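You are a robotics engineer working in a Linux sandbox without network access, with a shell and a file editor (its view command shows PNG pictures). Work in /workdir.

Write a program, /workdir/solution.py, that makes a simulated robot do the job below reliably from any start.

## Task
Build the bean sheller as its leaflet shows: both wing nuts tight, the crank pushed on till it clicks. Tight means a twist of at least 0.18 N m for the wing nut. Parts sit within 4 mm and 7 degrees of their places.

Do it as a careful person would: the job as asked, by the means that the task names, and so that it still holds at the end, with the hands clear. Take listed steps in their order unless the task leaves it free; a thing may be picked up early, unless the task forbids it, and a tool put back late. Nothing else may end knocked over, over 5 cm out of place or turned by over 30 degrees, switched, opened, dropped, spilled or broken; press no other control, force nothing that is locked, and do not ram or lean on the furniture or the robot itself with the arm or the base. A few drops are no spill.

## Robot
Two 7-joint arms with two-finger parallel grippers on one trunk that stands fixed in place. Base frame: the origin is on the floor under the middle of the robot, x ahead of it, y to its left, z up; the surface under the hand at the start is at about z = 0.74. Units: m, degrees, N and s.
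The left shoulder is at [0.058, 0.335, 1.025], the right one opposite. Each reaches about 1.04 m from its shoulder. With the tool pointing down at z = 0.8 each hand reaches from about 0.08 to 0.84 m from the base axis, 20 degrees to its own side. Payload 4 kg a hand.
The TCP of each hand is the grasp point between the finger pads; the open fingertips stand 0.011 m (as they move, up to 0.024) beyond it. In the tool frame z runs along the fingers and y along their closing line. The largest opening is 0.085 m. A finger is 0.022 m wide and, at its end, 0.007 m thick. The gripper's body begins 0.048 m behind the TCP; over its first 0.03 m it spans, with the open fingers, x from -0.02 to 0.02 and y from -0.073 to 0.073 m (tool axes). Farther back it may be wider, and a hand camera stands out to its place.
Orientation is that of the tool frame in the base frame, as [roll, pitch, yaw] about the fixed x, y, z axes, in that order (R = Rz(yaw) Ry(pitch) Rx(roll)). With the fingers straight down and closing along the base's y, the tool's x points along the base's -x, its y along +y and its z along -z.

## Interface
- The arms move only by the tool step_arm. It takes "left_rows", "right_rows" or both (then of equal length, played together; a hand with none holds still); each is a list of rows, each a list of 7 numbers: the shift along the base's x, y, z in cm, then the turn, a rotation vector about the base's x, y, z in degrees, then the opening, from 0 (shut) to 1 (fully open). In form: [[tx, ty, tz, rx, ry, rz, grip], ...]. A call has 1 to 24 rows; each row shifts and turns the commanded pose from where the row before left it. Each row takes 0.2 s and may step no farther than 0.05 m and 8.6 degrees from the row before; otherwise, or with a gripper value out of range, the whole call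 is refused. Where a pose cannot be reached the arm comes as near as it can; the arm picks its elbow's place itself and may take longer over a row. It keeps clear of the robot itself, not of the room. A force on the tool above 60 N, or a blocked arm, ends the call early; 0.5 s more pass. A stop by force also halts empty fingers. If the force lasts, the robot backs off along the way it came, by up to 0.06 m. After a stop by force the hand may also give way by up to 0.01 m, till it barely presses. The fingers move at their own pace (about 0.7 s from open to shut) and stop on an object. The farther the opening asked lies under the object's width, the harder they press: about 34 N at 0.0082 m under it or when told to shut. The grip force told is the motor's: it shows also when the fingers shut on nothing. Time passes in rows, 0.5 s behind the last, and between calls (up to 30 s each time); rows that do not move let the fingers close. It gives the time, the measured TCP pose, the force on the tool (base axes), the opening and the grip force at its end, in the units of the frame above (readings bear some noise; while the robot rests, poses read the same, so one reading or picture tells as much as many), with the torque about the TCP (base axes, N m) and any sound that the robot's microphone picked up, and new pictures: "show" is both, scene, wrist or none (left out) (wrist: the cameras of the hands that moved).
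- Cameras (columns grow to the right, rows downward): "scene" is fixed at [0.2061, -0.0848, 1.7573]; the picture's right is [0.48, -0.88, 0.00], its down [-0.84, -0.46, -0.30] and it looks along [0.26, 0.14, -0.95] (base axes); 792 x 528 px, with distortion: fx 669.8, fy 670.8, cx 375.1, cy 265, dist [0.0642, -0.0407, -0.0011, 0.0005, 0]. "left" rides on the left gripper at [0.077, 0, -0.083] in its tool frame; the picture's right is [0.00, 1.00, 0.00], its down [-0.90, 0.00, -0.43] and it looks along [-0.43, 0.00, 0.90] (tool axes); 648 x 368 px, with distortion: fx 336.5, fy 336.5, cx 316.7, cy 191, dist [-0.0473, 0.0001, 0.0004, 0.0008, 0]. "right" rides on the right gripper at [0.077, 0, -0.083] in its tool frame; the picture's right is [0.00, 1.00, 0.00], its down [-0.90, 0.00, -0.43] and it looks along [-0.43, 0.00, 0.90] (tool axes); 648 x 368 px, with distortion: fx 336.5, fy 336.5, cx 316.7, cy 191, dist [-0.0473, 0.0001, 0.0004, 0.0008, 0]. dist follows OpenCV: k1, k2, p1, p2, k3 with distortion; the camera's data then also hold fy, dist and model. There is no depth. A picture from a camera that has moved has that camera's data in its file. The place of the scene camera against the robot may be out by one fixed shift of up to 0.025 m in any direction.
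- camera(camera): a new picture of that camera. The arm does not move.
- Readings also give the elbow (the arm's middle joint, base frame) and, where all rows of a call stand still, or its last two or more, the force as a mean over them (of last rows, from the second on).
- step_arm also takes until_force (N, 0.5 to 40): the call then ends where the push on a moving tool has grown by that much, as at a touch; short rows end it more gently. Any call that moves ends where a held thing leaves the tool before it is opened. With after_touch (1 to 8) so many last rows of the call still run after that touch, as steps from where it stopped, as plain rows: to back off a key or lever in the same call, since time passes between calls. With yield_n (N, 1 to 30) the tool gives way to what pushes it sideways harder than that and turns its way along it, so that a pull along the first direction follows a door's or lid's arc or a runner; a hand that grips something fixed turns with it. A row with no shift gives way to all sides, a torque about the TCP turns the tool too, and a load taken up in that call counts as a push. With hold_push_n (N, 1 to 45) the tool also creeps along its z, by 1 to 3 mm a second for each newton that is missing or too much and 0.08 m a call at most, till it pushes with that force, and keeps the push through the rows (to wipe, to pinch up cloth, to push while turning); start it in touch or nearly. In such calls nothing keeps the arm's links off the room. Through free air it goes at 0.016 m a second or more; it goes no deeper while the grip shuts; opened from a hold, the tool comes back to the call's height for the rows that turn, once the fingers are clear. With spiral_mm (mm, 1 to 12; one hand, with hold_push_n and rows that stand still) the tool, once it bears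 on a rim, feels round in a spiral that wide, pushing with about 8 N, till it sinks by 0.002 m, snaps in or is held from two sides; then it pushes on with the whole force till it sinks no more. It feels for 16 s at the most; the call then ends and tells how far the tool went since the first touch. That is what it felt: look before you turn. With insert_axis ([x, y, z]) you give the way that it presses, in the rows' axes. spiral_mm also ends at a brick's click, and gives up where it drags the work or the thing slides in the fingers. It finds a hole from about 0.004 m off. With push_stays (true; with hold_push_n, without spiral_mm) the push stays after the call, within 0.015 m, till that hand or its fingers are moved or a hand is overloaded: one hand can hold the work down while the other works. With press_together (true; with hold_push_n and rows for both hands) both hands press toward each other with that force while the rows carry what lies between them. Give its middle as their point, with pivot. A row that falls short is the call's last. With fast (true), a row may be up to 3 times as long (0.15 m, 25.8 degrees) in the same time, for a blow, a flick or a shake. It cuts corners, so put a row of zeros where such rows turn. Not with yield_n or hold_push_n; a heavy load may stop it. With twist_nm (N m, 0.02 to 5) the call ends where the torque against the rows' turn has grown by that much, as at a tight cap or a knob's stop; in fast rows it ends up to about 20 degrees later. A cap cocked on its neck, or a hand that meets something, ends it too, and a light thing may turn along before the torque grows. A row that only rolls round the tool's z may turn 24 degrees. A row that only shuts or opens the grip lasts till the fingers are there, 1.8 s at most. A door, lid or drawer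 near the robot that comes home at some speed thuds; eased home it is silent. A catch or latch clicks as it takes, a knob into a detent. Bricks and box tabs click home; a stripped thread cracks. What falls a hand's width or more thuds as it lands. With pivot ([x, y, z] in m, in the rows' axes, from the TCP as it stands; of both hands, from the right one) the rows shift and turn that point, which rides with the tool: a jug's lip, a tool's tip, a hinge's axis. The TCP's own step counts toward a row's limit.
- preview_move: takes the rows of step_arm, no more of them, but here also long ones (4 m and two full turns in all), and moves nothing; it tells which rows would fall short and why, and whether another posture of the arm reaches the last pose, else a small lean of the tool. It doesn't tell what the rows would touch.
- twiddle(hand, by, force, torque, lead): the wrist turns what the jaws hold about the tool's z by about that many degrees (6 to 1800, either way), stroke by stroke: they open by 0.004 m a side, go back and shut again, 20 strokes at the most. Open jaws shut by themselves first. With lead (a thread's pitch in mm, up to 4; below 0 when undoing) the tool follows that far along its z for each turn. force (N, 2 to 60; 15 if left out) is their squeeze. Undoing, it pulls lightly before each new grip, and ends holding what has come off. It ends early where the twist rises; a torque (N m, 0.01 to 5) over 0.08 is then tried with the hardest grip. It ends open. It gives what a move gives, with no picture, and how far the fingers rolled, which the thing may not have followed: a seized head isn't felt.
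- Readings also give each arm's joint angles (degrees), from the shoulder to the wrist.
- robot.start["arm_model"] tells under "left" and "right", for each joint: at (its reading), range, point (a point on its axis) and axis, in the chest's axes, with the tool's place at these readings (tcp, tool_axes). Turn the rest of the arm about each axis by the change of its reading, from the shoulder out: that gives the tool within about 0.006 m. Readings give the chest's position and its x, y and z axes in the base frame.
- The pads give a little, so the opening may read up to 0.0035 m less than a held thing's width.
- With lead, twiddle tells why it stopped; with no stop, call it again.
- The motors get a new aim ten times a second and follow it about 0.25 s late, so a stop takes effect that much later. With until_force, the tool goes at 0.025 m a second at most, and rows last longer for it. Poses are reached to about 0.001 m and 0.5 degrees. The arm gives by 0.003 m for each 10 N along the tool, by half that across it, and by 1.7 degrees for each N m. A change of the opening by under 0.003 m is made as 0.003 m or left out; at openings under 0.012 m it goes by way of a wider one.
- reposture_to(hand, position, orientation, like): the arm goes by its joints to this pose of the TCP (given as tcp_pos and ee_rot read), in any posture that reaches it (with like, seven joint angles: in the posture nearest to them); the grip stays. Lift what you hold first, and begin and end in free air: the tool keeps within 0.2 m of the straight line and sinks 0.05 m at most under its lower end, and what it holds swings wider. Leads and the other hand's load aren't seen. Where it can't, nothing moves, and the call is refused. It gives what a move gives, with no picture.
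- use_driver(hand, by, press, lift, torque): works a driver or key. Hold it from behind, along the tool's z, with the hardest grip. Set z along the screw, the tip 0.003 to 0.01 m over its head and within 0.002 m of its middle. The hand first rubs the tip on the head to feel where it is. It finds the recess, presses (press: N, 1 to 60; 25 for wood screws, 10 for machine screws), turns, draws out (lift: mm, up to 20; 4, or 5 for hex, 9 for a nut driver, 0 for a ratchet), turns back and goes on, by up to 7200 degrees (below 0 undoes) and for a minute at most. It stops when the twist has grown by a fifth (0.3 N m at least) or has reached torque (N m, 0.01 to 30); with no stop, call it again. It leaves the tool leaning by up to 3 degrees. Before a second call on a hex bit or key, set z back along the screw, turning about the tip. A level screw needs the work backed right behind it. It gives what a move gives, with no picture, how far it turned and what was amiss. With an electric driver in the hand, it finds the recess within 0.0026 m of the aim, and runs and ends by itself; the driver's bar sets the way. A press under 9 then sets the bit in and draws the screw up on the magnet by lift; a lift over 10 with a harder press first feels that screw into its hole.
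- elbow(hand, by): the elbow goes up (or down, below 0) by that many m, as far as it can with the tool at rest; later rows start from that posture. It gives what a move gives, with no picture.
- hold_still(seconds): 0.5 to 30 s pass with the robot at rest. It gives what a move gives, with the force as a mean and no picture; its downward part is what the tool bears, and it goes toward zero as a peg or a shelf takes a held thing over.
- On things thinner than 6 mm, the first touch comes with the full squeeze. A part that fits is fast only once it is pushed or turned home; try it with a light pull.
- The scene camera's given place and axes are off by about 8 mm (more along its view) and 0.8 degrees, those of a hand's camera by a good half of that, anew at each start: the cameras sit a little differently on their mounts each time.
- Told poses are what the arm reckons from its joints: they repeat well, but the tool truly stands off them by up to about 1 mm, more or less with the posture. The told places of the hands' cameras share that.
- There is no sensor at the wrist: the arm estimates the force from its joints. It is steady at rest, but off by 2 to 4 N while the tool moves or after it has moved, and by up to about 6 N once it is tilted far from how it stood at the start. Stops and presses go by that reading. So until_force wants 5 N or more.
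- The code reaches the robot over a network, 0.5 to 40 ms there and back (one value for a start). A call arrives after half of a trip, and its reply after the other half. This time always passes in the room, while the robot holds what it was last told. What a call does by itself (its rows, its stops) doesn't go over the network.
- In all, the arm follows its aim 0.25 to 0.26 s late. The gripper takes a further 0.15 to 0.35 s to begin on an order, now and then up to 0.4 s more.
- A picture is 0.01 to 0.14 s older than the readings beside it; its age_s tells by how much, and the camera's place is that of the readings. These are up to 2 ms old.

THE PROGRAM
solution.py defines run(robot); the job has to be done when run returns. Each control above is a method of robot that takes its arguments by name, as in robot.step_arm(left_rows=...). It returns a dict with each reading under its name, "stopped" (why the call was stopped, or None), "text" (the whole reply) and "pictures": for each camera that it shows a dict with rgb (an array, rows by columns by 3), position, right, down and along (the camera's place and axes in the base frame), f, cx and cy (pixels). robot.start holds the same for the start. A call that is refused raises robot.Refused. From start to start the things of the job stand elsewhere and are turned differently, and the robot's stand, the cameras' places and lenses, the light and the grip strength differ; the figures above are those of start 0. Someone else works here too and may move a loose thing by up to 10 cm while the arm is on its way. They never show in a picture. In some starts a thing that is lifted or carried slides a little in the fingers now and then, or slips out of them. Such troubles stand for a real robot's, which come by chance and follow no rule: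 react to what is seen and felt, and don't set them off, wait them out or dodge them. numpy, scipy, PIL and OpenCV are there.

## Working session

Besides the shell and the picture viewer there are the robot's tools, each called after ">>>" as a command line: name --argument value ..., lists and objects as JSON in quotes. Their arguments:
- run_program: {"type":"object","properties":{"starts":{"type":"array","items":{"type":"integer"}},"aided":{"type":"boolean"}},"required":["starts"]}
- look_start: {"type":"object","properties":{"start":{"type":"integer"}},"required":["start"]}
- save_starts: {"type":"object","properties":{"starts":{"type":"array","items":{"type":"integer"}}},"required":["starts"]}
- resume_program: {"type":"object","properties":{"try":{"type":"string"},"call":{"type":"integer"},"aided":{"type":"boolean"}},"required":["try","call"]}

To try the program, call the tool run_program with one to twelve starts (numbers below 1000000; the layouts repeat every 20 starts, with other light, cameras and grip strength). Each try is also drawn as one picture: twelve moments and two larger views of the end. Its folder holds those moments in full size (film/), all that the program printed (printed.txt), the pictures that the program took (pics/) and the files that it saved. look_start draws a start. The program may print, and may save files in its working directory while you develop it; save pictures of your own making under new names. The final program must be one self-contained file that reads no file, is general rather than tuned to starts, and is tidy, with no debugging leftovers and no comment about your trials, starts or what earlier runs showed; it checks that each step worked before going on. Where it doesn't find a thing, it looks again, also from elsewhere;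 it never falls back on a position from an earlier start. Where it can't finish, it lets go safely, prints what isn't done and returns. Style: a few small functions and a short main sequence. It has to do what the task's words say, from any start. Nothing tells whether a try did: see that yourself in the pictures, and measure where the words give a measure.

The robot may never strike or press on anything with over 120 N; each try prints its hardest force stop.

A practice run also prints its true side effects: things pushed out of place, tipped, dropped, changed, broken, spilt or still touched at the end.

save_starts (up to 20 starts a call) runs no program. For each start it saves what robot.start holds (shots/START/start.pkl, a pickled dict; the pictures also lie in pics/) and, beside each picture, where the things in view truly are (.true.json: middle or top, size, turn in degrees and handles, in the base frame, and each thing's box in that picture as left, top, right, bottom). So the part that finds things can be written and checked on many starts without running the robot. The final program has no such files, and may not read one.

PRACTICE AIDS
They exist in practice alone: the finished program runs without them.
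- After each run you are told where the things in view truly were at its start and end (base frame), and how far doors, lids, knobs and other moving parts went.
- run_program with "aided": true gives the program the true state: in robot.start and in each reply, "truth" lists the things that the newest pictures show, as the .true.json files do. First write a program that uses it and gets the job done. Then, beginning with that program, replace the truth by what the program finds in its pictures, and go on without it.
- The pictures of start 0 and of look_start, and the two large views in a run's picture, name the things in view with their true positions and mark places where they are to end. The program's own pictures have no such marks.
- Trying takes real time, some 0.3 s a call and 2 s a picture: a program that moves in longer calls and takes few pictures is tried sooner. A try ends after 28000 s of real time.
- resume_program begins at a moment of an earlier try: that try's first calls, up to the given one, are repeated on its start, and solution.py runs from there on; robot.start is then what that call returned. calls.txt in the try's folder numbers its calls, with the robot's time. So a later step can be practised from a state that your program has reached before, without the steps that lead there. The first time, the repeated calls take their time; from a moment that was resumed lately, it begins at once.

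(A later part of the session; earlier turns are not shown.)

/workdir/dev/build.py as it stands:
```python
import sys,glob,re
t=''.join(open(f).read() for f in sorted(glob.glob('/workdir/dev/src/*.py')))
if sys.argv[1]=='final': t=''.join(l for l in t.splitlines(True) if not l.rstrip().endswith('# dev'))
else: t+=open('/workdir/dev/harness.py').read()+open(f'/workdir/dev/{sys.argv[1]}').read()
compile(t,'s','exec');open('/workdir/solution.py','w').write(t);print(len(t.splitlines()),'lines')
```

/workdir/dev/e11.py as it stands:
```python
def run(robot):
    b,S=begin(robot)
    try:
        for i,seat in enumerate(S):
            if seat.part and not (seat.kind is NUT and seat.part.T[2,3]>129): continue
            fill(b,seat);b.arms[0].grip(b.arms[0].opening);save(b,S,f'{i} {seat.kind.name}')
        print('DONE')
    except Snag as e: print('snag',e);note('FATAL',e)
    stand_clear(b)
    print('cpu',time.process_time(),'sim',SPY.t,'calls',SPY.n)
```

```bash
cd /workdir/dev; cat src/60_bench.py src/70_plan.py
```

```text
# ---------------------------------------------------------------- keeping track of the bench

BASE_VIEWS = [((10, 10, 40), 290, -20, 20), ((10, 10, 40), 290, -75, -12), ((10, 10, 40), 290, 35, -12)]
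SIDE_VIEWS = [((-110, 290, 0), 330, 0, 15), ((110, 300, 0), 330, 0, 5), ((-150, 60, 0), 330, -30, 10),
              ((0, 300, 0), 330, 50, -5), ((110, 280, 0), 300, -40, -5)]
SEEN = 0.11


class Part:
    """A part, its pose, whether that has been seen from close by, and the seat that it has been put in, if any."""

    def __init__(self, kind, T):
        self.kind, self.T, self.studied, self.seat = kind, T, False, None

    @property
    def centre(self):
        return apply(self.T, self.kind.shape.centre)


def levelled(kind, T):
    """T, with a round part rolled about its axis till its X axis is level, or square to the mat if it stands upright."""
    if kind.round_about is None:
        return T
    axis = T[:3, :3] @ kind.round_about
    level = unit(np.cross(axis, Z if abs(axis[2]) < 0.97 else Y))
    return pose(T[:3, 3], np.c_[level, np.cross(level, axis), axis] @ [X, np.cross(X, kind.round_about), kind.round_about])


class Bench:
    """What is known of the things on the table."""

    def __init__(self, robot):
        self.robot, self.reading = robot, robot.start
        self.arms = [Arm(self, "left"), Arm(self, "right")]
        self.leaflet, self.parts = pose((135, 20, TABLE)), []

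    def loose(self, kind=None):
        held = [arm.load for arm in self.arms]
        return [part for part in self.parts if not part.seat and part not in held and kind in (None, part.kind)]

    def missing(self):
        return list((Counter(KIT) - Counter(part.kind for part in self.parts)).elements())

    def large(self):
        return [(ROOM, pose()), (BOARD, pose()), (EASEL, self.leaflet)]

    def tall(self):
        """What the arms' links have to keep off."""
        return [*self.large(), (SHELLER, pose()), *((part.kind.shape, part.T) for part in self.loose() if part.centre[2] > 0 and not part.kind.perch)]

    def things(self, but=None):
        skip = [but, *(arm.load for arm in self.arms)]
        return [(part.kind.shape, part.T) for part in self.parts if part not in skip]

    def fixtures(self, but=None):
        """The base and the parts in their seats."""
        return [(BASE, pose()), *((part.kind.shape, part.T) for part in self.parts if part.seat and part is not but)]

    def solids(self, but=None):
        return [(BASE, pose()), *self.things(but), *self.large(), (STANDS, pose())]

    def halos(self):
        """The room that loose parts may take up if someone has moved them."""
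        tops = [(part.centre[:2], apply(part.T, part.kind.shape.corners)[:, 2].max()) for part in self.loose()]
        return [(HALO, pose((*at, top))) for at, top in tops] + [(UNSEEN, pose())] * bool(self.missing())

    def views(self, arm, spots):
        """The views of these spots on the arm's side that it can get."""
        views = []
        for (x, y, z), distance, yaw, lean in spots:
            with suppress(Snag):
                views.append(arm.look_at(np.array([x, y * arm.side, z]), distance, yaw * arm.side, lean))
        return views

    def find_base(self):
        """Moves both arms' idea of the bench roughly onto the largest green patch."""
        for spot in ((0, 0, 0), (-60, 120, 0), (-60, -120, 0)):
            view = self.arms[0].look_at(np.array(spot), 400, 0, 10)
            r, g, b = cv2.split(view.rgb.astype(float))
            green = cv2.morphologyEx(np.uint8((g > 1.25 * r) & (g > b)), cv2.MORPH_OPEN, np.ones((3, 3)))
            count, labels, stats, _ = cv2.connectedComponentsWithStats(green)
            if count > 1:
                points = view.on_level(np.argwhere(labels == 1 + stats[1:, 4].argmax())[:, ::-1], 0)
                low, high = np.percentile(points, (1, 99), axis=0)
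                if np.all(high[:2] - low[:2] > 130):
                    for arm in self.arms:
                        arm.chain.frame = shifted(arm.chain.frame, (BASE.centre - (low + high) / 2) * (1, 1, 0))
                    return
        raise Snag("the sheller's base is not in sight")

    def align(self, arm):
        """Ties the arm and its camera exactly to the base; gives the views that it took."""
        for spots in (BASE_VIEWS, [(point, distance - 40, yaw + 15, lean) for point, distance, yaw, lean in BASE_VIEWS]):
            arm.mount[:] = CAMERA
            if len(views := self.views(arm, spots)) > 1:
                T, share = calibrate(pose(), views)
                note("align", arm.name, T[:3, 3], share)  # dev
                if share > 0.3:
                    arm.chain.frame = inv(T) @ arm.chain.frame
                    for view in views:
                        view.tool = inv(T) @ view.tool
                    return views
        raise Snag(f"the {arm.name} camera cannot make out the base")

    def survey(self):
        """Finds the base, the leaflet and the parts."""
        for arm in self.arms:
            arm.grip(WIDEST)
        self.find_base()
        views = [view for arm in self.arms for view in self.align(arm) + self.views(arm, SIDE_VIEWS)]
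        leaflet, share = find_leaflet(views)
        note("leaflet", leaflet[:3, 3], share)  # dev
        self.leaflet = leaflet if share > 0.3 else self.leaflet
        self.search(views)

    def search(self, views, on_base=False):
        """Looks for the missing parts in the views."""
        for kind in self.missing():
            search = Search(kind, views, [(EASEL, self.leaflet), *self.things(), *[(BASE, pose())] * (not on_base)])
            results = []
            for seed in itertools.islice(search.seeds((30, 0), (280, 540)), 8):
                results.append(search.place(seed))
                if np.all(results[-1][2] > (0.17, 0.2)):
                    break
            if results := [result for result in results if result[2][0] > SEEN]:
                self.parts.append(Part(kind, levelled(kind, max(results, key=lambda result: result[0])[1])))
                note("found", kind.name, show(self.parts[-1].T), max(results, key=lambda result: result[0])[2])  # dev

    def check(self, part, T, views, prior):
        """The part's pose near T as the views show it, and how well its edges agree."""
        search = Search(part.kind, views, self.things(part))
        if not (chosen := search.best_views(apply(T, part.kind.patch.centre))):
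            return T, 0
        _, T, (edges, _) = search.settle(T, chosen, prior)
        return T, edges

    def study(self, part):
        """Makes sure, from close by, how the part lies; tells whether it is still there."""
        (x, y, z), size = part.centre, part.kind.shape.radius
        spots = [((x, abs(y), z), 150 + 1.5 * size, yaw, -10) for yaw in (-50, 40)]
        if views := self.views(self.arms[int(y < 0)], spots):
            search, centre = Search(part.kind, views, self.things(part)), apply(part.T, part.kind.patch.centre)
            known, rival = search.settle(part.T, range(len(views)), FLAT), search.place(centre, 8)
            _, T, (edges, _) = rival if rival[0] > 1.04 * known[0] else known
            note("studied", part.kind.name, known[0], known[2], rival[0], rival[2], show(T @ inv(part.T))[3:], wrong(part, T))  # dev
            if edges < SEEN:
                return False
            part.T = levelled(part.kind, T)
        part.studied = True
        return True

    def candidates(self, kind):
        """The loose parts of this kind, seen from close by; only one that has come to lie on the base, if there is such."""
        for _ in range(4):
            gone = [part for part in self.loose(kind) if not part.studied and not self.study(part)]
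            if not gone and (parts := self.loose(kind)):
                return [part for part in parts if BASE.distance(np.r_[part.centre[:2], -1][None])[0] < 0] or parts
            self.parts = [part for part in self.parts if part not in gone]
            self.look_around(gone[0].centre if gone else np.zeros(3))
        raise Snag(f"the {kind.name} cannot be found")

    def review(self, views):
        """Forgets the loose parts that the views no longer show in their places, and looks for all that are missing."""
        for part in self.loose():
            showing = [view for view in views if view.shows(part.kind.shape, part.T, self.things(part))]
            if showing and self.check(part, part.T, showing, FLAT)[1] < SEEN:
                note("gone", part.kind.name)  # dev
                self.parts.remove(part)
        self.search(views)

    def look_around(self, point):
        """Brings the loose parts up to date near the point, and everywhere if some are still missing then."""
        near = self.arms[int(point[1] < 0)]
        x, y = np.clip(point[0], -170, 150), abs(point[1])
        rounds = [[(near, [((x, y, 0), 300, yaw, lean) for yaw, lean in ((0, 10), (-50, -5), (50, -5))])],
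                  [(arm, BASE_VIEWS + SIDE_VIEWS) for arm in (near, near.other)]]
        for looks in rounds:
            for arm in self.arms:
                arm.grip(WIDEST)
            views = [view for arm, spots in looks for view in self.views(arm, spots)]
            self.review(views)
            self.search(views, on_base=True)
            if not self.missing():
                return


# ---------------------------------------------------------------- planning how to move a part

BITES = {(0, 14): 0, (0, 9): 0.7, (0, 5.5): 2, (0, 3): 4, (4.5, 4): 3.5, (-4.5, 4): 3.5, (5.5, 9): 3, (-5.5, 9): 3}
SPARES = {16: 0, 9: 1.5, 5: 3.5}
HOVER = 70
LIFT = np.outer((0, 15, 40), Z)
Move = namedtuple("Move", "cost arm part start end seat")


class Seat:
    """A part's place in the sheller.

    way: where the part has to pass, measured from its place; it begins to engage at the last of these.
    mate: the earlier seat whose part guides it in.   turns: the ways round that it may go in.
    nudges: the sideways shifts that it is eased through on its way home, so that it catches on nothing.
    push: the force that it may take to get it in, in N.   slack: how far short it may stop, for it is pressed home later.
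    """

    def __init__(self, kind, point, way, mate=None, turns=None, nudges=(), push=6, slack=2.3):
        self.kind, self.T, self.mate, self.part = kind, pose(point), mate, None
        self.way, self.turns, self.nudges = np.array(way, float).reshape(-1, 3), turns or kind.alike, nudges
        self.out, self.push, self.slack = unit(self.way[-1]), push, slack

    def height(self, T):
        """How far a part at T stands out of the seat."""
        return apply(T - self.T, self.kind.shape.centre) @ self.out

    def in_line(self, T):
        return np.linalg.norm(np.cross(T[:3, 3] - self.T[:3, 3], self.out)) < 9


@cache
def grasps(kind):
    """The cost, the width and the tool's pose in the part's frame, for each way to hold the part."""
    found = {}
    for (point, axis, width, cost), sign, angle, (aside, bite) in itertools.product(kind.grips, BOTH, range(0, 360, 15), BITES):
        y, z = sign * axis, turn(axis, angle) @ np.roll(axis, 1)
        grasp = pose(point, np.c_[np.cross(y, z), y, z]) @ pose((aside, 0, bite - tip_reach(width)))
        found.setdefault(min(tuple(np.round(flip @ grasp, 2).flat) for flip in kind.flips), (cost + BITES[aside, bite], width, grasp))
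    return list(found.values())


@cache
def crank_grasps():
    """Like grasps, for the crank: across its arm, between the hub and the handle, so that it can be pushed on."""
    choices = ((0, -25, 0, 3), (0, -25, 15, 3), (1, -23, 22, 1), (1, -19, 40, 1), (2, -20, 35, 0))
    return [(cost, 6, pose((x, -18.7, 0), turn(X, side) @ turn(Y, -lean) @ turn(Z, way) @ DOWN) @ pose(Z * (bite - tip_reach(6))))
            for (cost, x, lean, bite), side, way in itertools.product(choices, (0, 180), (0, 180))]


def lying_nut_grasps(T):
    """Like grasps, for a nut on its side at T: level grips on the wing tips, with the pads just clear of the table."""
    width, lowest = NUT.grips[0][2], apply(T, NUT.shape.corners)[:, 2].min()
    floor, y = min((TABLE, MAT, 0), key=lambda level: abs(level - lowest)), unit(np.cross(Z, T[:3, 2]))
    for sign, lean in itertools.product(BOTH, range(0, 46, 15)):
        z = turn(y, lean) @ -Z
        R = np.c_[np.cross(sign * y, z), sign * y, z]
        edge = np.array(sorted(pads(round(width)).pieces[0].corners[:6] * (1, 0, 1) @ R.T, key=lambda corner: corner[2])[:2])
        yield 0, width, inv(T) @ pose(np.r_[apply(T, Z * 16)[:2] - edge[:, :2].mean(0), floor + 1.8 - edge[0, 2]], R)


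def lying_nut(kind, T):
    return kind is NUT and T[2, 2] < 0.7


def holds(kind, T):
    """The ways to hold the part as it lies at T."""
    if lying_nut(kind, T):
        return [*lying_nut_grasps(T), *((cost + 3, width, grasp) for cost, width, grasp in grasps(NUT) if abs(T[2, 0]) > 0.15 or width < 30)]
    return crank_grasps() if kind is CRANK else grasps(kind)


def lean_cost(T, weight):
    lean, roll = np.degrees(np.arccos(np.clip(-T[2, 2], -1, 1))), np.degrees(np.arcsin(min(1, abs(T[2, 1]))))
    return weight * ((lean / 15) ** 1.5 + roll / 10 + 2 * max(0, -T[2, 0])) if lean < 66 else np.inf


class Site:
    """A pose at which the hand might take up or put down a part, with a first cost; way holds the shifts that it passes."""

    def __init__(self, cost, kind, part, grasp, width, solids, way):
        self.cost, self.kind, self.part, self.tool, self.width, self.solids, self.way = cost, kind, part, part @ grasp, width, solids, way
        self.reach = cache(lambda arm: arm.reach([backed(self.tool, HOVER), self.tool, shifted(self.tool, way[-1])]))

    @cached_property
    def room(self):
        """The cost of the hand's nearness to other things as it comes, shuts or opens and leaves; and the opening for that."""
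        shut, options = 4, [(np.inf, self.width)]
        for by in self.way:
            shut = clearance(hand_at(shifted(self.tool, by), self.width), self.solids, shut) if shut > 0.9 else 0
        for spare, cost in SPARES.items() if shut > 0.9 else ():
            gap, opening = shut, min(self.width + spare, WIDEST)
            for by in (0, 12, 30, HOVER):
                gap = clearance(hand_at(backed(self.tool, by), opening), [(self.kind.shape, self.part), *self.solids], gap)
            options.append((cost + 4 - gap if gap > 0.9 else np.inf, opening))
            if gap == shut:
                break
        return min(options)

    @property
    def opening(self):
        return self.room[1]


def best_site(arm, sites, bound):
    """The whole cost of the best of the sites for this arm, and that site; None unless it costs less than the bound."""
    best = None
    for site in sites:
        if site.cost < bound and (cost := site.cost + site.room[0] + arm.wariness(site.tool)) < bound:
            if (cost := cost + site.reach(arm)[0]) < bound:
                best, bound = (cost, site), cost - 0.3
    return best


def sites(kind, options, grasp, width, solids, way, weight):
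    """The sites for those of the options (cost, part's pose) at which the hand does not lean too far, the cheapest first."""
    costed = [(cost + lean_cost(P @ grasp, weight), P) for cost, P in options]
    return sorted((Site(cost, kind, P, grasp, width, solids, way) for cost, P in costed if np.isfinite(cost)), key=lambda site: site.cost)


class Errand:
    """The task of bringing a part to one of the goals (cost, pose): at the seat if there is one, else on the mat."""

    def __init__(self, bench, part, goals, seat=None):
        self.bench, self.part, self.goals, self.seat = bench, part, goals, seat
        self.solids, self.known, self.bound = bench.solids(part), {}, 22 if seat else 35

    def ends(self, grasp, width):
        kind, seat, key = self.part.kind, self.seat, grasp.round(2).tobytes()
            way, weight = (LIFT, 0.5) if seat is None else (np.r_[LIFT[:2], seat.way[::-1]], 3 if kind is NUT else 1)
            self.known[key] = sites(kind, self.goals, grasp, width, self.solids, way, weight)

    def best_move(self, T, bound):
        """The best way to do it if the part lies at T, or None if there is none that costs less than the bound."""
        kind, best, candidates = self.part.kind, None, []
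        lying = [(0, T @ A) for A in kind.alike]
        for cost, width, grasp in [] if self.seat and lying_nut(kind, T) else holds(kind, T):
            if (starts := sites(kind, lying, grasp, width, self.solids, LIFT, 0.5)) and (ends := self.ends(grasp, width)):
                candidates.append((cost, starts, ends))
        arms = self.bench.arms[1:] if self.seat and kind is CRANK else self.bench.arms
        for (cost, starts, ends), arm in itertools.product(sorted(candidates, key=lambda c: c[0] + c[1][0].cost + c[2][0].cost), arms):
            fewer, more = (ends, starts) if self.seat else (starts, ends)
            first = best_site(arm, fewer, bound - cost - more[0].cost)
            if second := first and best_site(arm, more, bound - cost - first[0]):
                start, end = (second[1], first[1]) if self.seat else (first[1], second[1])
                best = Move(cost + first[0] + second[0], arm, self.part, start, end, self.seat)
                bound = best.cost - 0.3
        return best

    def prelude(self, ups):
        """The errand of setting the part down, with one of these directions up, so that this one becomes easy."""
        goals = [(cost + move.cost, T) for cost, T in spot_goals(self.bench, self.part, ups) if (move := self.best_move(T, self.bound - 3))]
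        least = min((cost for cost, _ in goals), default=0)
        return Errand(self.bench, self.part, [(cost - least, T @ A) for cost, T in goals for A in self.part.kind.alike])


def cheapest(errands):
    best = None
    for errand in errands:
        best = errand.best_move(errand.part.T, best.cost if best else errand.bound) or best
    return best


def seat_goals(seat):
    """The poses at which a part may be let go into the seat, with their costs."""
    return [(0.15 * height, shifted(seat.T @ A, Z * height)) for height in range(seat.kind.fall, -1, -3) for A in seat.turns]


def spot_goals(bench, part, ups):
    """Poses on free spots of the mat, with one of these directions of the part up."""
    kind, others = part.kind, [(BASE, pose()), (STANDS, pose()), *bench.things(part)]
    spots = grid(np.arange(-160, 81, 30), np.arange(-330, 331, 30), [MAT + 4])
    gaps = np.min([shape.distance(apply(inv(T), spots * (1, 1, 0) + Z * z)) for shape, T in others for z in (MAT + 4, 15, 50)], axis=0)
    room = gaps - np.linalg.norm(kind.shape.half[:2])
    costs, goals = np.where(room > 12, np.maximum(0, 55 - room) / 12 + np.abs(spots[:, 1]) / 150, np.inf), []
    turns = [turn(Z, yaw) @ upright(up) for up in ups for yaw in np.arange(0, kind.period(up), 45)]
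    for _ in range(4):
        if np.isfinite(cost := costs.min()):
            spot = spots[costs.argmin()]
            goals += [(cost, resting(kind, R, spot, MAT)) for R in turns]
            costs[np.linalg.norm(spots - spot, axis=1) < 80] = np.inf
    return goals


def next_move(bench, seat, parts):
    """The move that takes one of the parts to the seat, or else the first of two or three moves that do."""
    errands = [Errand(bench, part, seat_goals(seat), seat) for part in parts]
    for ups in ([Z], [up for up in seat.kind.rests if np.abs(up).max() > 0.99 or seat.kind is CHUTE], []):
        if move := cheapest(errands):
            return move
        errands = [errand.prelude(ups) for errand in errands]
    raise Snag(f"there is no way to take the {seat.kind.name}")


def seats():
    """The seats in the leaflet's order."""
    frames = [Seat(FRAME, (0, y, 0), Z * STUD_TOP) for y in (62, -62)]
    brass, white, black = ([Seat(kind, frame.T[:3, 3] + Z * z, Z * (118 - z), frame, nudges=np.outer((2.2, 1), unit(frame.T[:3, 3])))
                            for frame in frames] for kind, z in ((BRASS, 40), (WHITE, 56), (BLACK, 87)))
    lower, upper = (Seat(kind, Z * z, [Z * (125 - z), Z * 7], nudges=np.outer((2.5, -2.5, 0), Y))
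                    for kind, z in ((BLACK_ROLLER, 56), (WHITE_ROLLER, 87)))
    across = [pose(R=turn(Z, 90 * s)) @ flip for s in BOTH for flip in BUFFER.flips]
    return [*frames, *brass, lower, *white, upper, *black,
            *(Seat(BUFFER, below.T[:3, 3] + Z * 13, [Z * 20, Z * 11], below, across, push=13) for below in black),
            Seat(PAN, (66, 0, 0), Z * 6, nudges=1.8 * np.array([X + Y, Y - X, -X - Y, X - Y, 0 * X])), Seat(CHUTE, (-51.9, 0, 0), Z * 17.5),
            Seat(PLATE, Z * 118, Z * 21.5, slack=5), *(Seat(NUT, (*at, THREAD_TOP), Z * 7, turns=[pose(R=turn(Z, a)) for a in range(0, 360, 45)]) for at in STUDS),
            Seat(GUARD, (0, 104, 0), [(0, 40, 19), Z * 19, Z * 11.5]),
            Seat(CRANK, (0, -82, 87), -Y * 18, upper, [pose(R=turn(Y, a)) for a in range(0, 360, 5)], slack=8)]
```

```bash
cd /workdir/dev; cat src/80_steps.py; python3 build.py e11.py
```

```text
# ---------------------------------------------------------------- handling parts

IN_HAND = spread((1, 0.5, 0.8), (1, 3, 1))
ON_BASE = spread((1, 1, 0.7), 0.2)
SEATED = spread((0.7, 0.7, 0.1), (0.2, 0.2, 1))
SLIDES = grid(np.arange(-10, 10.5), [0], np.arange(-6, 20.5))
PITCH, TIGHT = 1, 0.42
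HANGING = pose((0, -86.5, 87), turn(Y, -90))
TAPS = sorted(grid((0, 1, -1), (0, 1, -1, 2, -2), [0]), key=np.linalg.norm)
PLAY = grid(np.arange(-1.5, 2), np.arange(-1.5, 2), [0])


def look_at_load(bench, arm):
    """A view in which the hold on the load has been measured afresh."""
    view, shape, pinch = arm.look(), arm.load.kind.held, Z * 12
    tool, view.tool = view.tool, pose()
    swings = sorted(np.arange(-8, 9) * np.clip(90 / shape.radius, 1.5, 3), key=abs)
    trials = [pose(pinch, turn(Y, swing)) @ pose(-pinch) @ arm.hold for swing in swings]
    trials += [arm.hold @ pose(R=turn(Z, a)) for a in range(-24, 25, 6) if arm.load.kind is NUT]
    others = [(other, inv(tool) @ T) for other, T in bench.fixtures() if clearance(hand_at(tool, arm.width), [(other, T)], 25) < 25]
    hold, seen = locate(shape, trials, SLIDES, [view], others, IN_HAND, apply(inv(arm.hold), pinch))
    note("in hand", show(pose(Z * -12) @ hold @ inv(arm.hold) @ pose(Z * 12)), seen, arm.width, wrong(arm.load, tool @ hold, tool))  # dev
    arm.hold, view.tool = hold, tool
    if seen < 0.12:
        raise Snag(f"the {arm.load.kind.name} does not sit in the fingers as it should")
    return view


def skimming(arm, tool, site):
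    """The tool pose, at the height found by touch at which the shutting fingers just clear the table."""
    arm.step(shifted(tool, -Z * 7), 1, until_force=5)
    arm.relax()
    rise = 0.8 + (tip_reach(site.opening) - tip_reach(site.width)) * tool[2, 2]
    note("skim", arm.tool[2, 3] + rise - tool[2, 3], arm.force)  # dev
    return shifted(tool, Z * (arm.tool[2, 3] + rise - tool[2, 3]))


def take(bench, move):
    """Grips the part."""
    arm, part, site = move.arm, move.part, move.start
    grasp = inv(site.part) @ site.tool
    arm.grip(site.opening)
    arm.travel(backed(site.tool, HOVER), site.reach(arm)[1])
    T, edges = bench.check(part, site.part, [arm.look()], FLAT)
    note("before grasp", show(pose(-site.part[:3, 3]) @ T @ inv(site.part) @ pose(site.part[:3, 3])), edges, wrong(part, T))  # dev
    if edges < SEEN or apart(T @ grasp, site.tool)[0] > 5:
        raise Snag(f"the {part.kind.name} is not where it was")
    part.T, tool = T, T @ grasp
    arm.move(backed(tool, 35))
    if lying_nut(part.kind, T) and site.width > 30 and abs(site.tool[2, 1]) < 0.05:
        tool = shifted(site.tool, (tool - site.tool)[:3, 3] * (1, 1, 0))
        arm.move(shifted(tool, Z * 3), 3, until_force=7)
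        tool = skimming(arm, tool, site)
    else:
        arm.move(tool, 3, until_force=7)
    arm.settle(tool)
    arm.grip(site.width - 9)
    note("gripped", arm.width, arm.read("grip_force"), arm.force, show(inv(tool) @ arm.tool))  # dev
    if abs(arm.width - site.width + 0.5) > min(3.5, site.width / 2):
        raise Snag(f"the {part.kind.name} is not between the fingers")
    arm.load, arm.hold = part, shifted(inv(tool) @ T, (inv(arm.tool) @ tool)[:3, 3] * (1, 0, 1))


def lift(arm, seat):
    """Frees the load: back along the way into the seat if it is on that way, else straight up."""
    if not seat.in_line(arm.carried):
        return arm.move(shifted(arm.tool, Z * 25), 5)
    length = seat.way[0] @ seat.out
    for by in (seat.out * max(0, length - seat.height(arm.carried)), seat.way[0] + seat.out * (20 - length)):
        arm.move(shifted(arm.tool, by), 4, until_force=15)


def seat_as_seen(bench, arm, seat):
    """The correction that takes the seat's drawn place to where this arm finds it now."""
    view = look_at_load(bench, arm)
    load = [(arm.load.kind.shape, view.tool @ arm.hold)]
    fix, share = fit(BASE, pose(), [view], bench.things() + load, prior=ON_BASE, pivot=seat.T[:3, 3])
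    note("base seen", show(inv(seat.T) @ fix @ seat.T), share)  # dev
    if seat.mate:
        mate = seat.mate.part
        T, share = fit(mate.kind.shape, fix @ mate.T, [view], [(BASE, fix), *bench.things(mate), *load], (4, 3, 3, 2, 2, 2), SEATED)
        note("mate seen", show(inv(mate.T) @ inv(fix) @ T), share)  # dev
        fix = T @ inv(mate.T)
    return fix


def approach(move):
    """Where the load has to pass on its way in, measured from where it is let go; it waits at the first of these."""
    way = move.seat.way - move.seat.out * move.seat.height(move.end.part)
    return [way[0] + move.seat.out * 20, *way[:-1], way[-1] + move.seat.out * 8, way[-1] + move.seat.out * 3]


def bring(move):
    """Carries the load to where it waits before its seat."""
    arm = move.arm
    hover = shifted(move.end.part, approach(move)[0]) @ inv(arm.hold)
    arm.travel(hover, arm.reach([hover, move.end.part @ inv(arm.hold)])[1])


def line_up(bench, move):
    """Takes the load on to the mouth of its seat and gives its goal there."""
    arm, goal = move.arm, seat_as_seen(bench, move.arm, move.seat) @ move.end.part
    for by in approach(move)[1:]:
        arm.move(shifted(goal, by) @ inv(arm.hold), 4, until_force=8)
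    arm.settle(shifted(goal, by) @ inv(arm.hold))
    return goal


def hold_down(arm):
    """Presses on the top plate with the shut fingertips and keeps up the push."""
    tool = pose((0, 15, PLATE_TOP), turn(X, -15) @ turn(Z, -90) @ DOWN) @ pose(-Z * tip_reach(4))
    arm.grip(4)
    arm.travel(backed(tool, 30), arm.reach([backed(tool, 30), tool])[1], alone=False)
    arm.move(backed(tool, 7))
    arm.play([np.zeros(6)] * 10, hold_push_n=35, push_stays=True)
    if arm.force[2] < 20:
        raise Snag("the sheller is not held down")


def shortfall(arm, seat, goal):
    return (arm.carried[:3, 3] - goal[:3, 3]) @ seat.out


def sink(arm, seat, goal):
    """Eases the load toward its goal, and lightly onto its seat, till it is there or bears on something; tells how far it is short."""
    beyond = 1.5 * (seat.height(goal) < 2) + 0.3 * (seat.push - 6)
    stopped = arm.carry(shifted(goal, -seat.out * beyond), 2, until_force=seat.push)
    note("sink", stopped and stopped[:60], show(inv(goal) @ arm.carried), arm.force)  # dev
    return shortfall(arm, seat, goal)


def feel_round(arm, seat, goal):
    """Lets the load find its way in from where it bears on a rim; gives the goal in line with that."""
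    arm.look()  # dev
    arm.play([np.zeros(6)] * 2, hold_push_n=8, spiral_mm=4, insert_axis=(arm.chain.frame[:3, :3].T @ -seat.out).tolist())
    note("spiral", show(inv(goal) @ arm.carried), arm.force)  # dev
    return pose(arm.carried[:3, 3] - seat.out * shortfall(arm, seat, goal), goal[:3, :3])


def tap_round(arm, seat, goal):
    """Tries the load beside the rim that it bears on, without dragging it; gives the goal in line with the way in."""
    short = shortfall(arm, seat, goal)
    for by in TAPS:
        arm.carry(shifted(arm.carried, seat.out * 4), 2)
        arm.settle(shifted(goal, by + seat.out * (short + 4)) @ inv(arm.hold))
        arm.carry(shifted(goal, by + seat.out * (short - 4)), 2, until_force=seat.push)
        note("tap", by, show(inv(goal) @ arm.carried), arm.force)  # dev
        if shortfall(arm, seat, goal) < short - 3:
            return shifted(goal, by)
    raise Snag(f"the {seat.kind.name} finds no way in")


def insert(arm, seat, goal):
    """Lowers the load to its goal; tells whether it got there."""
    for _ in range(3):
        if (short := sink(arm, seat, goal)) < 7 and len(seat.nudges):
            for nudge in seat.nudges:
                stopped = arm.carry(shifted(goal, nudge + seat.out * (max(0, shortfall(arm, seat, goal)) - 1.5)), 1, until_force=10)
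                note("nudge", bool(stopped), show(inv(goal) @ arm.carried), arm.force)  # dev
            short = sink(arm, seat, shifted(goal, seat.nudges[-1]))
        if short < seat.slack:
            return True
        goal = (tap_round if seat.kind is GUARD else feel_round)(arm, seat, goal)
    return sink(arm, seat, goal) < seat.slack


def push_on(arm, seat, goal):
    """Pushes the crank along its shaft, harder step by step, until it clicks; then draws the roller back to its place."""
    for wanted in range(10, 56, 3):
        if arm.clicked:
            arm.relax()
            return arm.settle(shifted(arm.tool, seat.out * (seat.height(HANGING) - shortfall(arm, seat, goal))))
        arm.shove(-seat.out * np.clip(0.5 * (wanted - arm.force @ seat.out), 0.5, 3))
        note("push", wanted, arm.clicked, show(inv(goal) @ arm.carried), arm.force, arm.other.force)  # dev
    raise Snag("the crank does not click")


def let_go(arm, opening):
    arm.relax()
    arm.load.T, arm.load = arm.carried, None
    arm.grip(opening)
    arm.move(backed(arm.tool, 25), 5)
    arm.move(backed(arm.tool, HOVER - 25))


def set_down(arm, site):
    part, hover = arm.load, shifted(site.part, Z * 35) @ inv(arm.hold)
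    arm.travel(hover, arm.reach([hover, site.tool])[1])
    stopped = arm.carry(shifted(site.part, -Z * 3), 2, until_force=5)
    note("set down", stopped and stopped[:60], show(inv(site.part) @ arm.carried), arm.force)  # dev
    let_go(arm, site.opening)
    part.T, part.studied = site.part, False


def press_home(arm, top):
    """Presses down on the point with the shut fingertips."""
    tool = pose(top + Z * tip_reach(4), upright(-arm.tool[:3, 2]) @ arm.tool[:3, :3])
    arm.grip(4)
    arm.move(backed(tool, 16))
    stopped = arm.step(backed(tool, -6), 2, until_force=16)
    note("pressed", bool(stopped), show(inv(tool) @ arm.tool), arm.force)  # dev
    arm.move(backed(tool, 45))
    arm.grip(WIDEST)


def put_in(bench, move):
    """Takes the load into its seat and lets go of it."""
    arm, seat = move.arm, move.seat
    bring(move)
    if seat.kind is CRANK:
        hold_down(arm.other)
    arm.clicked = False
    if not insert(arm, seat, goal := line_up(bench, move)):
        lift(arm, seat)
        if not insert(arm, seat, goal := line_up(bench, move)):
            raise Snag(f"the {seat.kind.name} does not go in")
    if seat.kind is CRANK:
        push_on(arm, seat, goal)
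    note("let go", show(inv(goal) @ arm.carried), arm.force)  # dev
    let_go(arm, move.end.opening)
    if seat.kind is BUFFER:
        press_home(arm, goal[:3, 3] + Z * (seat.T[2, 3] + BUFFER.shape.high[2] - goal[2, 3]))


def upsets(seat, T):
    """T, and the poses near it in which a part may have come to rest at its seat."""
    kind, centre = seat.kind, apply(T, seat.kind.shape.centre)
    if kind is NUT:
        return [shifted(T, Z * z) @ pose(R=turn(Z, a)) for z in (0, -3, -6, 3, 6) for a in sorted(range(-90, 90, 10), key=abs)]
    if kind is CRANK:
        return [T @ pose(R=turn(Y, a)) for a in sorted(range(-90, 91, 4), key=abs)]
    tilts = [pose(centre + Z * 2.6, turn(X, s * 3)) @ pose(-centre) @ T for s in BOTH if kind.shape.radius > 50]
    return [shifted(T, Z * z) for z in range(0, kind.fall + 12, 2)] + tilts


def inspect(bench, arm, part, seat, yaws):
    """The pose in which views from these sides show the part at its seat, or None."""
    shape, others, centre = part.kind.shape, bench.fixtures(part), part.centre
    side, views = np.sign(round(centre[1] / 30) or arm.side), [arm.look()]
    for yaw in yaws:
        with suppress(Snag):
            views.append(arm.look_at(centre, 130 + 1.5 * shape.radius, -yaw * side, -20))
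    for view in views:
        view.tool = inv(fit(BASE, pose(), [view], [*others[1:], (shape, part.T)], prior=ON_BASE, pivot=centre)[0]) @ view.tool
    T, seen = locate(shape, upsets(seat, part.T), PLAY, views, others, spread((0.8, 0.8, 2), 2), shape.centre, 0.003)
    note("seated", show(pose(-centre) @ T @ inv(part.T) @ pose(centre)), seen, np.max(apply(T - part.T, shape.corners) @ seat.out), wrong(part, T))  # dev
    return T if seen > 0.22 else None


def confirm(bench, arm, part, seat, expected):
    """Finds out whether a part that has left the hand sits in its seat; if not, it counts as loose wherever it is seen."""
    part.seat = seat.part = None
    for yaws in ((60,), (25, 95)):
        part.T = expected
        if (T := inspect(bench, arm, part, seat, yaws)) is not None:
            if np.max(apply(T - expected, part.kind.shape.corners) @ seat.out) > seat.slack + part.kind.fall:
                part.T, part.studied = T, True
            else:
                part.seat, seat.part = seat, part
                part.T = pose(np.r_[expected[:2, 3], T[2, 3]], upright(T[:3, 2]) @ T[:3, :3]) if part.kind is NUT else expected
            return
        bench.parts.remove(part)
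        bench.look_around(part.centre)
        if part.kind not in bench.missing():
            return
        bench.parts.append(part)
    bench.parts.remove(part)


def best_posture(bench, tools):
    """Of these tool poses, the one that an arm can come down on best: that arm, the pose and the joint angles above it."""
    options = [(arm, tool, *arm.reach([backed(tool, 30), tool])) for arm in bench.arms for tool in tools]
    arm, tool, cost, joints = min(options, key=lambda o: o[2] + (0 if o[3] is None else np.abs(o[3][6]) / 30))
    if joints is None:
        raise Snag("neither arm can reach the place")
    return arm, tool, joints


def comes_tight(arm):
    """Whether the twist on the nut holds up as it is turned on by small steps."""
    twists = []
    while len(twists) < 8:
        arm.roll(3, 3)
        twists.append(arm.twist)
        note("twist", arm.twist, arm.width)  # dev
        if len(twists) > 1 and min(twists[-2:]) > TIGHT:
            return True
    return False


def screw_down(arm, nut, halfway):
    """Turns the nut down its stud by half turns of the wings until it is tight; halfway is the tool's pose in the middle of each."""
    tool = halfway @ pose(R=turn(Z, -90))
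    arm.roll(-90, 22.5)
    for _ in range(24):
        arm.move(tool, 5, until_force=8)
        arm.settle(tool)
        arm.grip(0)
        note("wings", arm.width, arm.force, tool[2, 3] - tip_reach(3))  # dev
        if not 2 < arm.width < 7:
            raise Snag("the wings are not between the fingers")
        turned = 0
        while turned < 175 and arm.roll(180 - turned, 10, PITCH / 2 * (1 - turned / 180), twist_nm=TIGHT):
            tight, turned = comes_tight(arm), apart(tool, arm.tool)[1]
            note("stopped", tight, turned, show(arm.tool), wrong(nut, nut.T))  # dev
            if tight:
                nut.T = pose(np.r_[nut.T[:2, 3], PLATE_TOP], arm.tool[:3, :3] @ DOWN)
                return
        arm.grip(46)
        arm.roll(-180, 22.5)
        tool = backed(tool, -PITCH / 2 * (tool[2, 3] - tip_reach(3) > PLATE_TOP + 11.2))
    raise Snag("the wing nut does not come tight")


def tighten(bench, seat):
    """Screws the nut tight and looks at it; tells whether it is down on the plate."""
    nut, tight = seat.part, False
    arm, halfway, joints = best_posture(bench, [nut.T @ pose(Z * (11.2 + tip_reach(3)), turn(Z, 90 * s) @ DOWN) for s in BOTH])
    arm.grip(46)
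    arm.travel(backed(halfway, 30), joints)
    with suppress(Snag):
        screw_down(arm, nut, halfway)
        tight = True
    arm.grip(46)
    arm.move(backed(arm.tool, HOVER))
    confirm(bench, arm, nut, seat, nut.T)
    return tight and seat.part and nut.T[2, 3] < PLATE_TOP + 3


def put_aside(bench, arm):
    """Sets the load down on a free spot, however it is held."""
    kind = arm.load.kind
    goals = [(cost, T @ A) for cost, T in spot_goals(bench, arm.load, kind.rests) for A in kind.alike]
    options = sites(kind, goals, inv(arm.hold), arm.width, bench.solids(), LIFT, 0.5)
    if not (best := best_site(arm, options, np.inf)):
        raise Snag(f"there is no room to put the {kind.name} down")
    set_down(arm, best[1])


def free_hand(bench, move, seat):
    """Leaves the hand empty and clear after a snag; tells whether the part has been set down in good order."""
    arm = move.arm
    arm.look()  # dev
    arm.snags.append(move.end.tool if arm.load else move.start.tool)
    with suppress(Snag):
        arm.relax()
        if arm.load and arm.pinching:
            lift(arm, seat)
            put_aside(bench, arm)
            return True
    with suppress(Snag):
        if arm.load and arm.pinching:
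            arm.step(shifted(arm.tool, Z * (TABLE - arm.tool[2, 3])), 5, until_force=6)
    if arm.load:
        arm.load.T, arm.load = arm.carried, None
    arm.grip(max(arm.opening, min(move.start.opening, arm.width + 16)))
    arm.step(backed(arm.tool, 25), 5)
    return False


def attempt(bench, seat):
    """Makes one move toward filling the seat, and brings what is known up to date whatever comes of it."""
    move = next_move(bench, seat, bench.candidates(seat.kind))
    arm, part = move.arm, move.part
    note("move", seat.kind.name, arm.name, round(move.cost, 1), show(move.start.tool), show(move.end.tool), bool(move.seat))  # dev
    try:
        take(bench, move)
        lift(arm, seat)
        look_at_load(bench, arm)
        if not move.seat:
            return set_down(arm, move.end)
        put_in(bench, move)
    except Snag as snag:
        note("SNAG", snag)  # dev
        part.studied, held = False, arm.load
        if free_hand(bench, move, seat):
            return
        if not (move.seat and seat.in_line(part.T)):
            bench.parts = [other for other in bench.parts if other is not held]
            return bench.look_around(part.centre)
    confirm(bench, arm, part, seat, HANGING if seat.kind is CRANK else shifted(move.end.part, -Z * seat.height(move.end.part)))


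def fill(bench, seat):
    """Fits a part into the seat for good."""
    for arm in bench.arms:
        arm.snags = []
    for _ in range(10):
        if not seat.part:
            attempt(bench, seat)
        if seat.part and (seat.kind is not NUT or tighten(bench, seat)):
            return
    raise Snag(f"the {seat.kind.name} could not be fitted")


def stand_clear(bench):
    for arm in bench.arms:
        with suppress(Snag):
            arm.park()
            arm.grip(WIDEST)


def run(robot):
    bench, todo = Bench(robot), seats()
    try:
        bench.survey()
        while todo:
            fill(bench, todo[0])
            todo.pop(0)
        print("The bean sheller is built: both wing nuts are tight and the crank has clicked on.")
    except (Snag, robot.Refused) as snag:
        print(f"Stopped, because {snag}. Not done: {', '.join(seat.kind.name for seat in todo)}.")
    stand_clear(bench)
1929 lines
```

>>> run_program --starts '[0,22,23,27,28,36]' --aided true

```text
start 0: the program ran to its end; ended at 2404 s after 1153 calls; force stops 0; side effects: none; picture: runs/024_start0/film.png
truly, at the start (base frame, m): side frame middle [0.573, 0.23, 0.811], turned -90.0 degrees; brass bearing middle [0.556, -0.162, 0.76], turned -20.0 degrees; white bearing middle [0.56, -0.098, 0.767], turned 118.0 degrees; black bearing middle [0.589, -0.282, 0.764], turned 165.0 degrees; red buffer middle [0.639, -0.23, 0.748], turned 11.0 degrees; side frame middle [0.573, 0.29, 0.811], turned -90.0 degrees; brass bearing middle [0.642, -0.298, 0.755], turned -112.0 degrees; white bearing middle [0.526, -0.205, 0.767], turned -90.0 degrees; black bearing middle [0.57, -0.234, 0.764], turned 97.0 degrees; red buffer middle [0.671, -0.242, 0.748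], turned 93.0 degrees; black roller middle [0.477, 0.347, 0.772], turned 0.0 degrees; white roller middle [0.407, 0.336, 0.772], turned 0.0 degrees; feed chute middle [0.666, 0.436, 0.774], turned -21.0 degrees; gear guard middle [0.672, 0.34, 0.795], turned 163.0 degrees; top plate middle [0.333, 0.335, 0.765], turned -90.0 degrees; pod pan middle [0.318, 0.035, 0.765], turned -22.0 degrees
truly, at the end (base frame, m): side frame middle [0.504, -0.023, 0.825], turned -90.0 degrees; brass bearing middle [0.504, 0.102, 0.814], turned -91.0 degrees; white bearing middle [0.504, -0.023, 0.837], turned 90.0 degrees; black bearing middle [0.505, 0.101, 0.865], turned 89.0 degrees; side frame middle [0.504, 0.101, 0.825], turned -92.0 degrees; white bearing middle [0.505, 0.101, 0.837], turned -91.0 degrees; red buffer middle [0.505, 0.101, 0.875], turned -90.0 degrees; black roller middle [0.504, 0.05, 0.822], turned 0.0 degrees; white roller middle [0.505, 0.04, 0.853], turned 0.0 degrees; feed chute middle [0.455, 0.039, 0.8], turned -90.0 degrees; gear guard middle [0.505, 0.14, 0.821], turned -90.0 degrees; top plate middle [0.506, 0.038, 0.888], turned 90.0 degrees; pod pan middle [0.571, 0.038, 0.779], turned 90.0 degrees; wing nut middle [0.525, 0.101, 0.902], turned -59.0 degrees; wing nut middle [0.485, -0.023, 0.902], turned -71.0 degrees; sheller crank middle [0.505, -0.077, 0.828], turned 0.0 degrees
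DONE
cpu 126.177693084 sim 2404.3 calls 1153

start 22: the program ran to its end; ended at 1283 s after 543 calls; force stops 0; side effects: none; picture: runs/024_start22/film.png
truly, at the start (base frame, m): side frame middle [0.623, 0.28, 0.811], turned -90.0 degrees; brass bearing middle [0.581, -0.114, 0.76], turned -174.0 degrees; white bearing middle [0.652, -0.159, 0.767], turned 59.0 degrees; black bearing middle [0.716, -0.155, 0.752], turned 50.0 degrees; red buffer middle [0.733, -0.274, 0.748], turned -46.0 degrees; side frame middle [0.623, 0.34, 0.811], turned -90.0 degrees; brass bearing middle [0.625, -0.044, 0.76], turned 43.0 degrees; white bearing middle [0.672, -0.236, 0.767], turned 121.0 degrees; black bearing middle [0.591, -0.207, 0.764], turned -108.0 degrees; red buffer middle [0.632, -0.256, 0.76], turned -174.0 degrees; black roller middle [0.528, 0.397, 0.772], turned 0.0 degrees; white roller middle [0.458, 0.386, 0.772], turned 0.0 degrees; feed chute middle [0.627, 0.485, 0.786], turned -90.0 degrees; gear guard middle [0.745, 0.399, 0.762], turned -89.0 degrees; top plate middle [0.383, 0.385, 0.765], turned -90.0 degrees; pod pan middle [0.355, 0.025, 0.765], turned 42.0 degrees
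truly, at the end (base frame, m): side frame middle [0.554, 0.027, 0.825], turned 90.0 degrees; brass bearing middle [0.554, 0.153, 0.814], turned 90.0 degrees; white bearing middle [0.553, 0.026, 0.837], turned 90.0 degrees; black bearing middle [0.554, 0.152, 0.865], turned 90.0 degrees; red buffer middle [0.733, -0.274, 0.748], turned -46.0 degrees; side frame middle [0.554, 0.152, 0.825], turned -90.0 degrees; brass bearing middle [0.553, 0.026, 0.814], turned 90.0 degrees; white bearing middle [0.554, 0.153, 0.837], turned 90.0 degrees; black bearing middle [0.553, 0.028, 0.865], turned 90.0 degrees; red buffer middle [0.554, 0.153, 0.878], turned 71.0 degrees; black roller middle [0.554, 0.101, 0.822], turned 0.0 degrees; white roller middle [0.553, 0.09, 0.853], turned 0.0 degrees; feed chute middle [0.627, 0.485, 0.786], turned -90.0 degrees; gear guard middle [0.745, 0.399, 0.762], turned -89.0 degrees; top plate middle [0.383, 0.385, 0.765], turned -90.0 degrees; pod pan middle [0.355, 0.025, 0.765], turned 42.0 degrees
snag the red buffer could not be fitted
cpu 159.702328576 sim 1282.6 calls 543

start 23: the program ran to its end; ended at 2719 s after 1212 calls; force stops 0; side effects: none; picture: runs/024_start23/film.png
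truly, at the start (base frame, m): side frame middle [0.623, 0.13, 0.811], turned -90.0 degrees; brass bearing middle [0.616, -0.211, 0.76], turned 86.0 degrees; white bearing middle [0.724, -0.423, 0.755], turned -71.0 degrees; black bearing middle [0.643, -0.4, 0.764], turned -141.0 degrees; red buffer middle [0.577, -0.302, 0.76], turned 131.0 degrees; side frame middle [0.623, 0.19, 0.811], turned -90.0 degrees; brass bearing middle [0.713, -0.37, 0.748], turned -144.0 degrees; white bearing middle [0.702, -0.281, 0.754], turned -54.0 degrees; black bearing middle [0.583, -0.251, 0.764], turned 80.0 degrees; red buffer middle [0.573, -0.411, 0.76], turned -54.0 degrees; black roller middle [0.527, 0.247, 0.772], turned 0.0 degrees; white roller middle [0.457, 0.236, 0.772], turned 0.0 degrees; feed chute middle [0.677, 0.338, 0.786], turned -33.0 degrees; gear guard middle [0.761, 0.252, 0.753], turned -3.0 degrees; top plate middle [0.383, 0.235, 0.765], turned -90.0 degrees; pod pan middle [0.401, 0.066, 0.765], turned 84.0 degrees
truly, at the end (base frame, m): side frame middle [0.555, 0.002, 0.825], turned -90.0 degrees; brass bearing middle [0.555, -0.123, 0.814], turned -89.0 degrees; white bearing middle [0.555, 0.003, 0.837], turned 90.0 degrees; black bearing middle [0.555, -0.124, 0.865], turned 90.0 degrees; red buffer middle [0.554, -0.124, 0.876], turned -80.0 degrees; side frame middle [0.555, -0.123, 0.825], turned -89.0 degrees; white bearing middle [0.555, -0.123, 0.837], turned 90.0 degrees; black bearing middle [0.555, 0.003, 0.865], turned 90.0 degrees; red buffer middle [0.555, 0.003, 0.876], turned 4.0 degrees; black roller middle [0.555, -0.05, 0.822], turned 0.0 degrees; white roller middle [0.555, -0.06, 0.853], turned 0.0 degrees; feed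 chute middle [0.505, -0.06, 0.8], turned -90.0 degrees; gear guard middle [0.555, 0.04, 0.821], turned -90.0 degrees; top plate middle [0.555, -0.06, 0.888], turned 90.0 degrees; pod pan middle [0.62, -0.062, 0.779], turned -91.0 degrees; wing nut middle [0.534, -0.123, 0.902], turned 138.0 degrees
DONE
cpu 217.766853689 sim 2719.3 calls 1212

start 27: the program ran to its end; ended at 2524 s after 1137 calls; force stops 0; side effects: none; picture: runs/024_start27/film.png
truly, at the start (base frame, m): side frame middle [0.573, 0.13, 0.811], turned -90.0 degrees; brass bearing middle [0.638, -0.298, 0.756], turned -127.0 degrees; white bearing middle [0.561, -0.261, 0.767], turned -114.0 degrees; black bearing middle [0.626, -0.375, 0.764], turned 150.0 degrees; red buffer middle [0.686, -0.347, 0.748], turned 127.0 degrees; side frame middle [0.573, 0.19, 0.811], turned -90.0 degrees; brass bearing middle [0.551, -0.203, 0.76], turned 126.0 degrees; white bearing middle [0.687, -0.42, 0.755], turned -46.0 degrees; black bearing middle [0.526, -0.365, 0.764], turned -90.0 degrees; red buffer middle [0.52, -0.412, 0.76], turned -100.0 degrees; black roller middle [0.477, 0.247, 0.772], turned 0.0 degrees; white roller middle [0.407, 0.236, 0.772], turned 0.0 degrees; feed chute middle [0.576, 0.335, 0.786], turned -90.0 degrees; gear guard middle [0.649, 0.262, 0.795], turned 13.0 degrees; top plate middle [0.333, 0.235, 0.765], turned -90.0 degrees; pod pan middle [0.301, -0.009, 0.765], turned -90.0 degrees
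truly, at the end (base frame, m): side frame middle [0.504, -0.12, 0.825], turned 90.0 degrees; brass bearing middle [0.505, -0.121, 0.814], turned 90.0 degrees; white bearing middle [0.504, 0.004, 0.837], turned 90.0 degrees; side frame middle [0.503, 0.004, 0.825], turned -90.0 degrees; white roller middle [0.504, -0.058, 0.853], turned -180.0 degrees; feed chute middle [0.456, -0.059, 0.8], turned -90.0 degrees; gear guard middle [0.635, 0.11, 0.763], turned 0.0 degrees; top plate middle [0.504, -0.059, 0.888], turned 90.0 degrees; pod pan middle [0.569, -0.06, 0.779], turned -90.0 degrees; sheller crank middle [0.358, -0.275, 0.762], turned -180.0 degrees
snag there is no way to take the gear guard
cpu 201.820684571 sim 2523.5 calls 1137

start 28: the program ran to its end; ended at 2857 s after 1229 calls; force stops 0; side effects: none; picture: runs/024_start28/film.png
truly, at the start (base frame, m): side frame middle [0.573, 0.08, 0.811], turned -90.0 degrees; brass bearing middle [0.544, -0.253, 0.76], turned 6.0 degrees; white bearing middle [0.657, -0.338, 0.755], turned -59.0 degrees; black bearing middle [0.588, -0.415, 0.764], turned -90.0 degrees; red buffer middle [0.623, -0.478, 0.76], turned 127.0 degrees; side frame middle [0.573, 0.14, 0.811], turned -90.0 degrees; brass bearing middle [0.555, -0.36, 0.76], turned -115.0 degrees; white bearing middle [0.663, -0.421, 0.754], turned 56.0 degrees; black bearing middle [0.602, -0.274, 0.764], turned -61.0 degrees; red buffer middle [0.526, -0.475, 0.76], turned -90.0 degrees; black roller middle [0.477, 0.197, 0.772], turned 0.0 degrees; white roller middle [0.407, 0.186, 0.772], turned 0.0 degrees; feed chute middle [0.645, 0.24, 0.774], turned -150.0 degrees; gear guard middle [0.561, 0.18,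 0.807], turned 81.0 degrees; top plate middle [0.333, 0.185, 0.765], turned -90.0 degrees; pod pan middle [0.346, -0.191, 0.765], turned -17.0 degrees
truly, at the end (base frame, m): side frame middle [0.505, -0.173, 0.825], turned 90.0 degrees; brass bearing middle [0.505, -0.173, 0.814], turned 91.0 degrees; black bearing middle [0.504, -0.048, 0.865], turned 91.0 degrees; red buffer middle [0.505, -0.174, 0.875], turned 73.0 degrees; side frame middle [0.504, -0.048, 0.825], turned 90.0 degrees; white bearing middle [0.505, -0.174, 0.837], turned -89.0 degrees; black bearing middle [0.505, -0.174, 0.865], turned -89.0 degrees; red buffer middle [0.505, -0.048, 0.875], turned -37.0 degrees; black roller middle [0.504, -0.1, 0.822], turned 0.0 degrees; white roller middle [0.505, -0.11, 0.853], turned 0.0 degrees; feed chute middle [0.455, -0.111, 0.8], turned -90.0 degrees; gear guard middle [0.504, -0.011, 0.821], turned -90.0 degrees; top plate middle [0.505, -0.112, 0.888], turned 89.0 degrees; pod pan middle [0.571, -0.11, 0.779], turned -90.0 degrees; wing nut middle [0.484, -0.173, 0.902], turned -38.0 degrees; wing nut middle [0.524, -0.049, 0.902], turned 149.0 degrees
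DONE
cpu 227.434783677 sim 2856.5 calls 1229

start 36: the program ran to its end; ended at 2486 s after 1167 calls; force stops 0; side effects: none; picture: runs/024_start36/film.png
truly, at the start (base frame, m): side frame middle [0.623, 0.28, 0.811], turned -90.0 degrees; brass bearing middle [0.613, -0.038, 0.76], turned -45.0 degrees; white bearing middle [0.7, -0.144, 0.755], turned -42.0 degrees; black bearing middle [0.702, -0.271, 0.752], turned -107.0 degrees; red buffer middle [0.621, -0.251, 0.76], turned -58.0 degrees; side frame middle [0.623, 0.34, 0.811], turned -90.0 degrees; brass bearing middle [0.695, -0.205, 0.748], turned 0.0 degrees; white bearing middle [0.634, -0.106, 0.767], turned -91.0 degrees; black bearing middle [0.587, -0.205, 0.764], turned -26.0 degrees; red buffer middle [0.576, -0.275, 0.76], turned -90.0 degrees; black roller middle [0.527, 0.397, 0.772], turned 0.0 degrees; white roller middle [0.457, 0.386, 0.772], turned 0.0 degrees; feed chute middle [0.626, 0.437, 0.786], turned 11.0 degrees; gear guard middle [0.706, 0.387, 0.795], turned 13.0 degrees; top plate middle [0.383, 0.385, 0.765], turned -90.0 degrees; pod pan middle [0.379, 0.185, 0.765], turned 10.0 degrees
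truly, at the end (base frame, m): side frame middle [0.555, 0.152, 0.825], turned -90.0 degrees; black bearing middle [0.554, 0.151, 0.865], turned -90.0 degrees; red buffer middle [0.554, 0.151, 0.875], turned -149.0 degrees; side frame middle [0.554, 0.026, 0.825], turned -90.0 degrees; black roller middle [0.555, 0.1, 0.822], turned 0.0 degrees; white roller middle [0.554, 0.091, 0.853], turned 0.0 degrees; feed chute middle [0.506, 0.088, 0.8], turned -90.0 degrees; gear guard middle [0.554, 0.19, 0.821], turned -90.0 degrees; top plate middle [0.554, 0.089, 0.888], turned -90.0 degrees; pod pan middle [0.619, 0.088, 0.779], turned 90.0 degrees; wing nut middle [0.534, 0.027, 0.902], turned -51.0 degrees; wing nut middle [0.574, 0.151, 0.902], turned -70.0 degrees; sheller crank middle [0.555, -0.026, 0.828], turned 0.0 degrees
DONE
cpu 146.601340682 sim 2486.4 calls 1167
```

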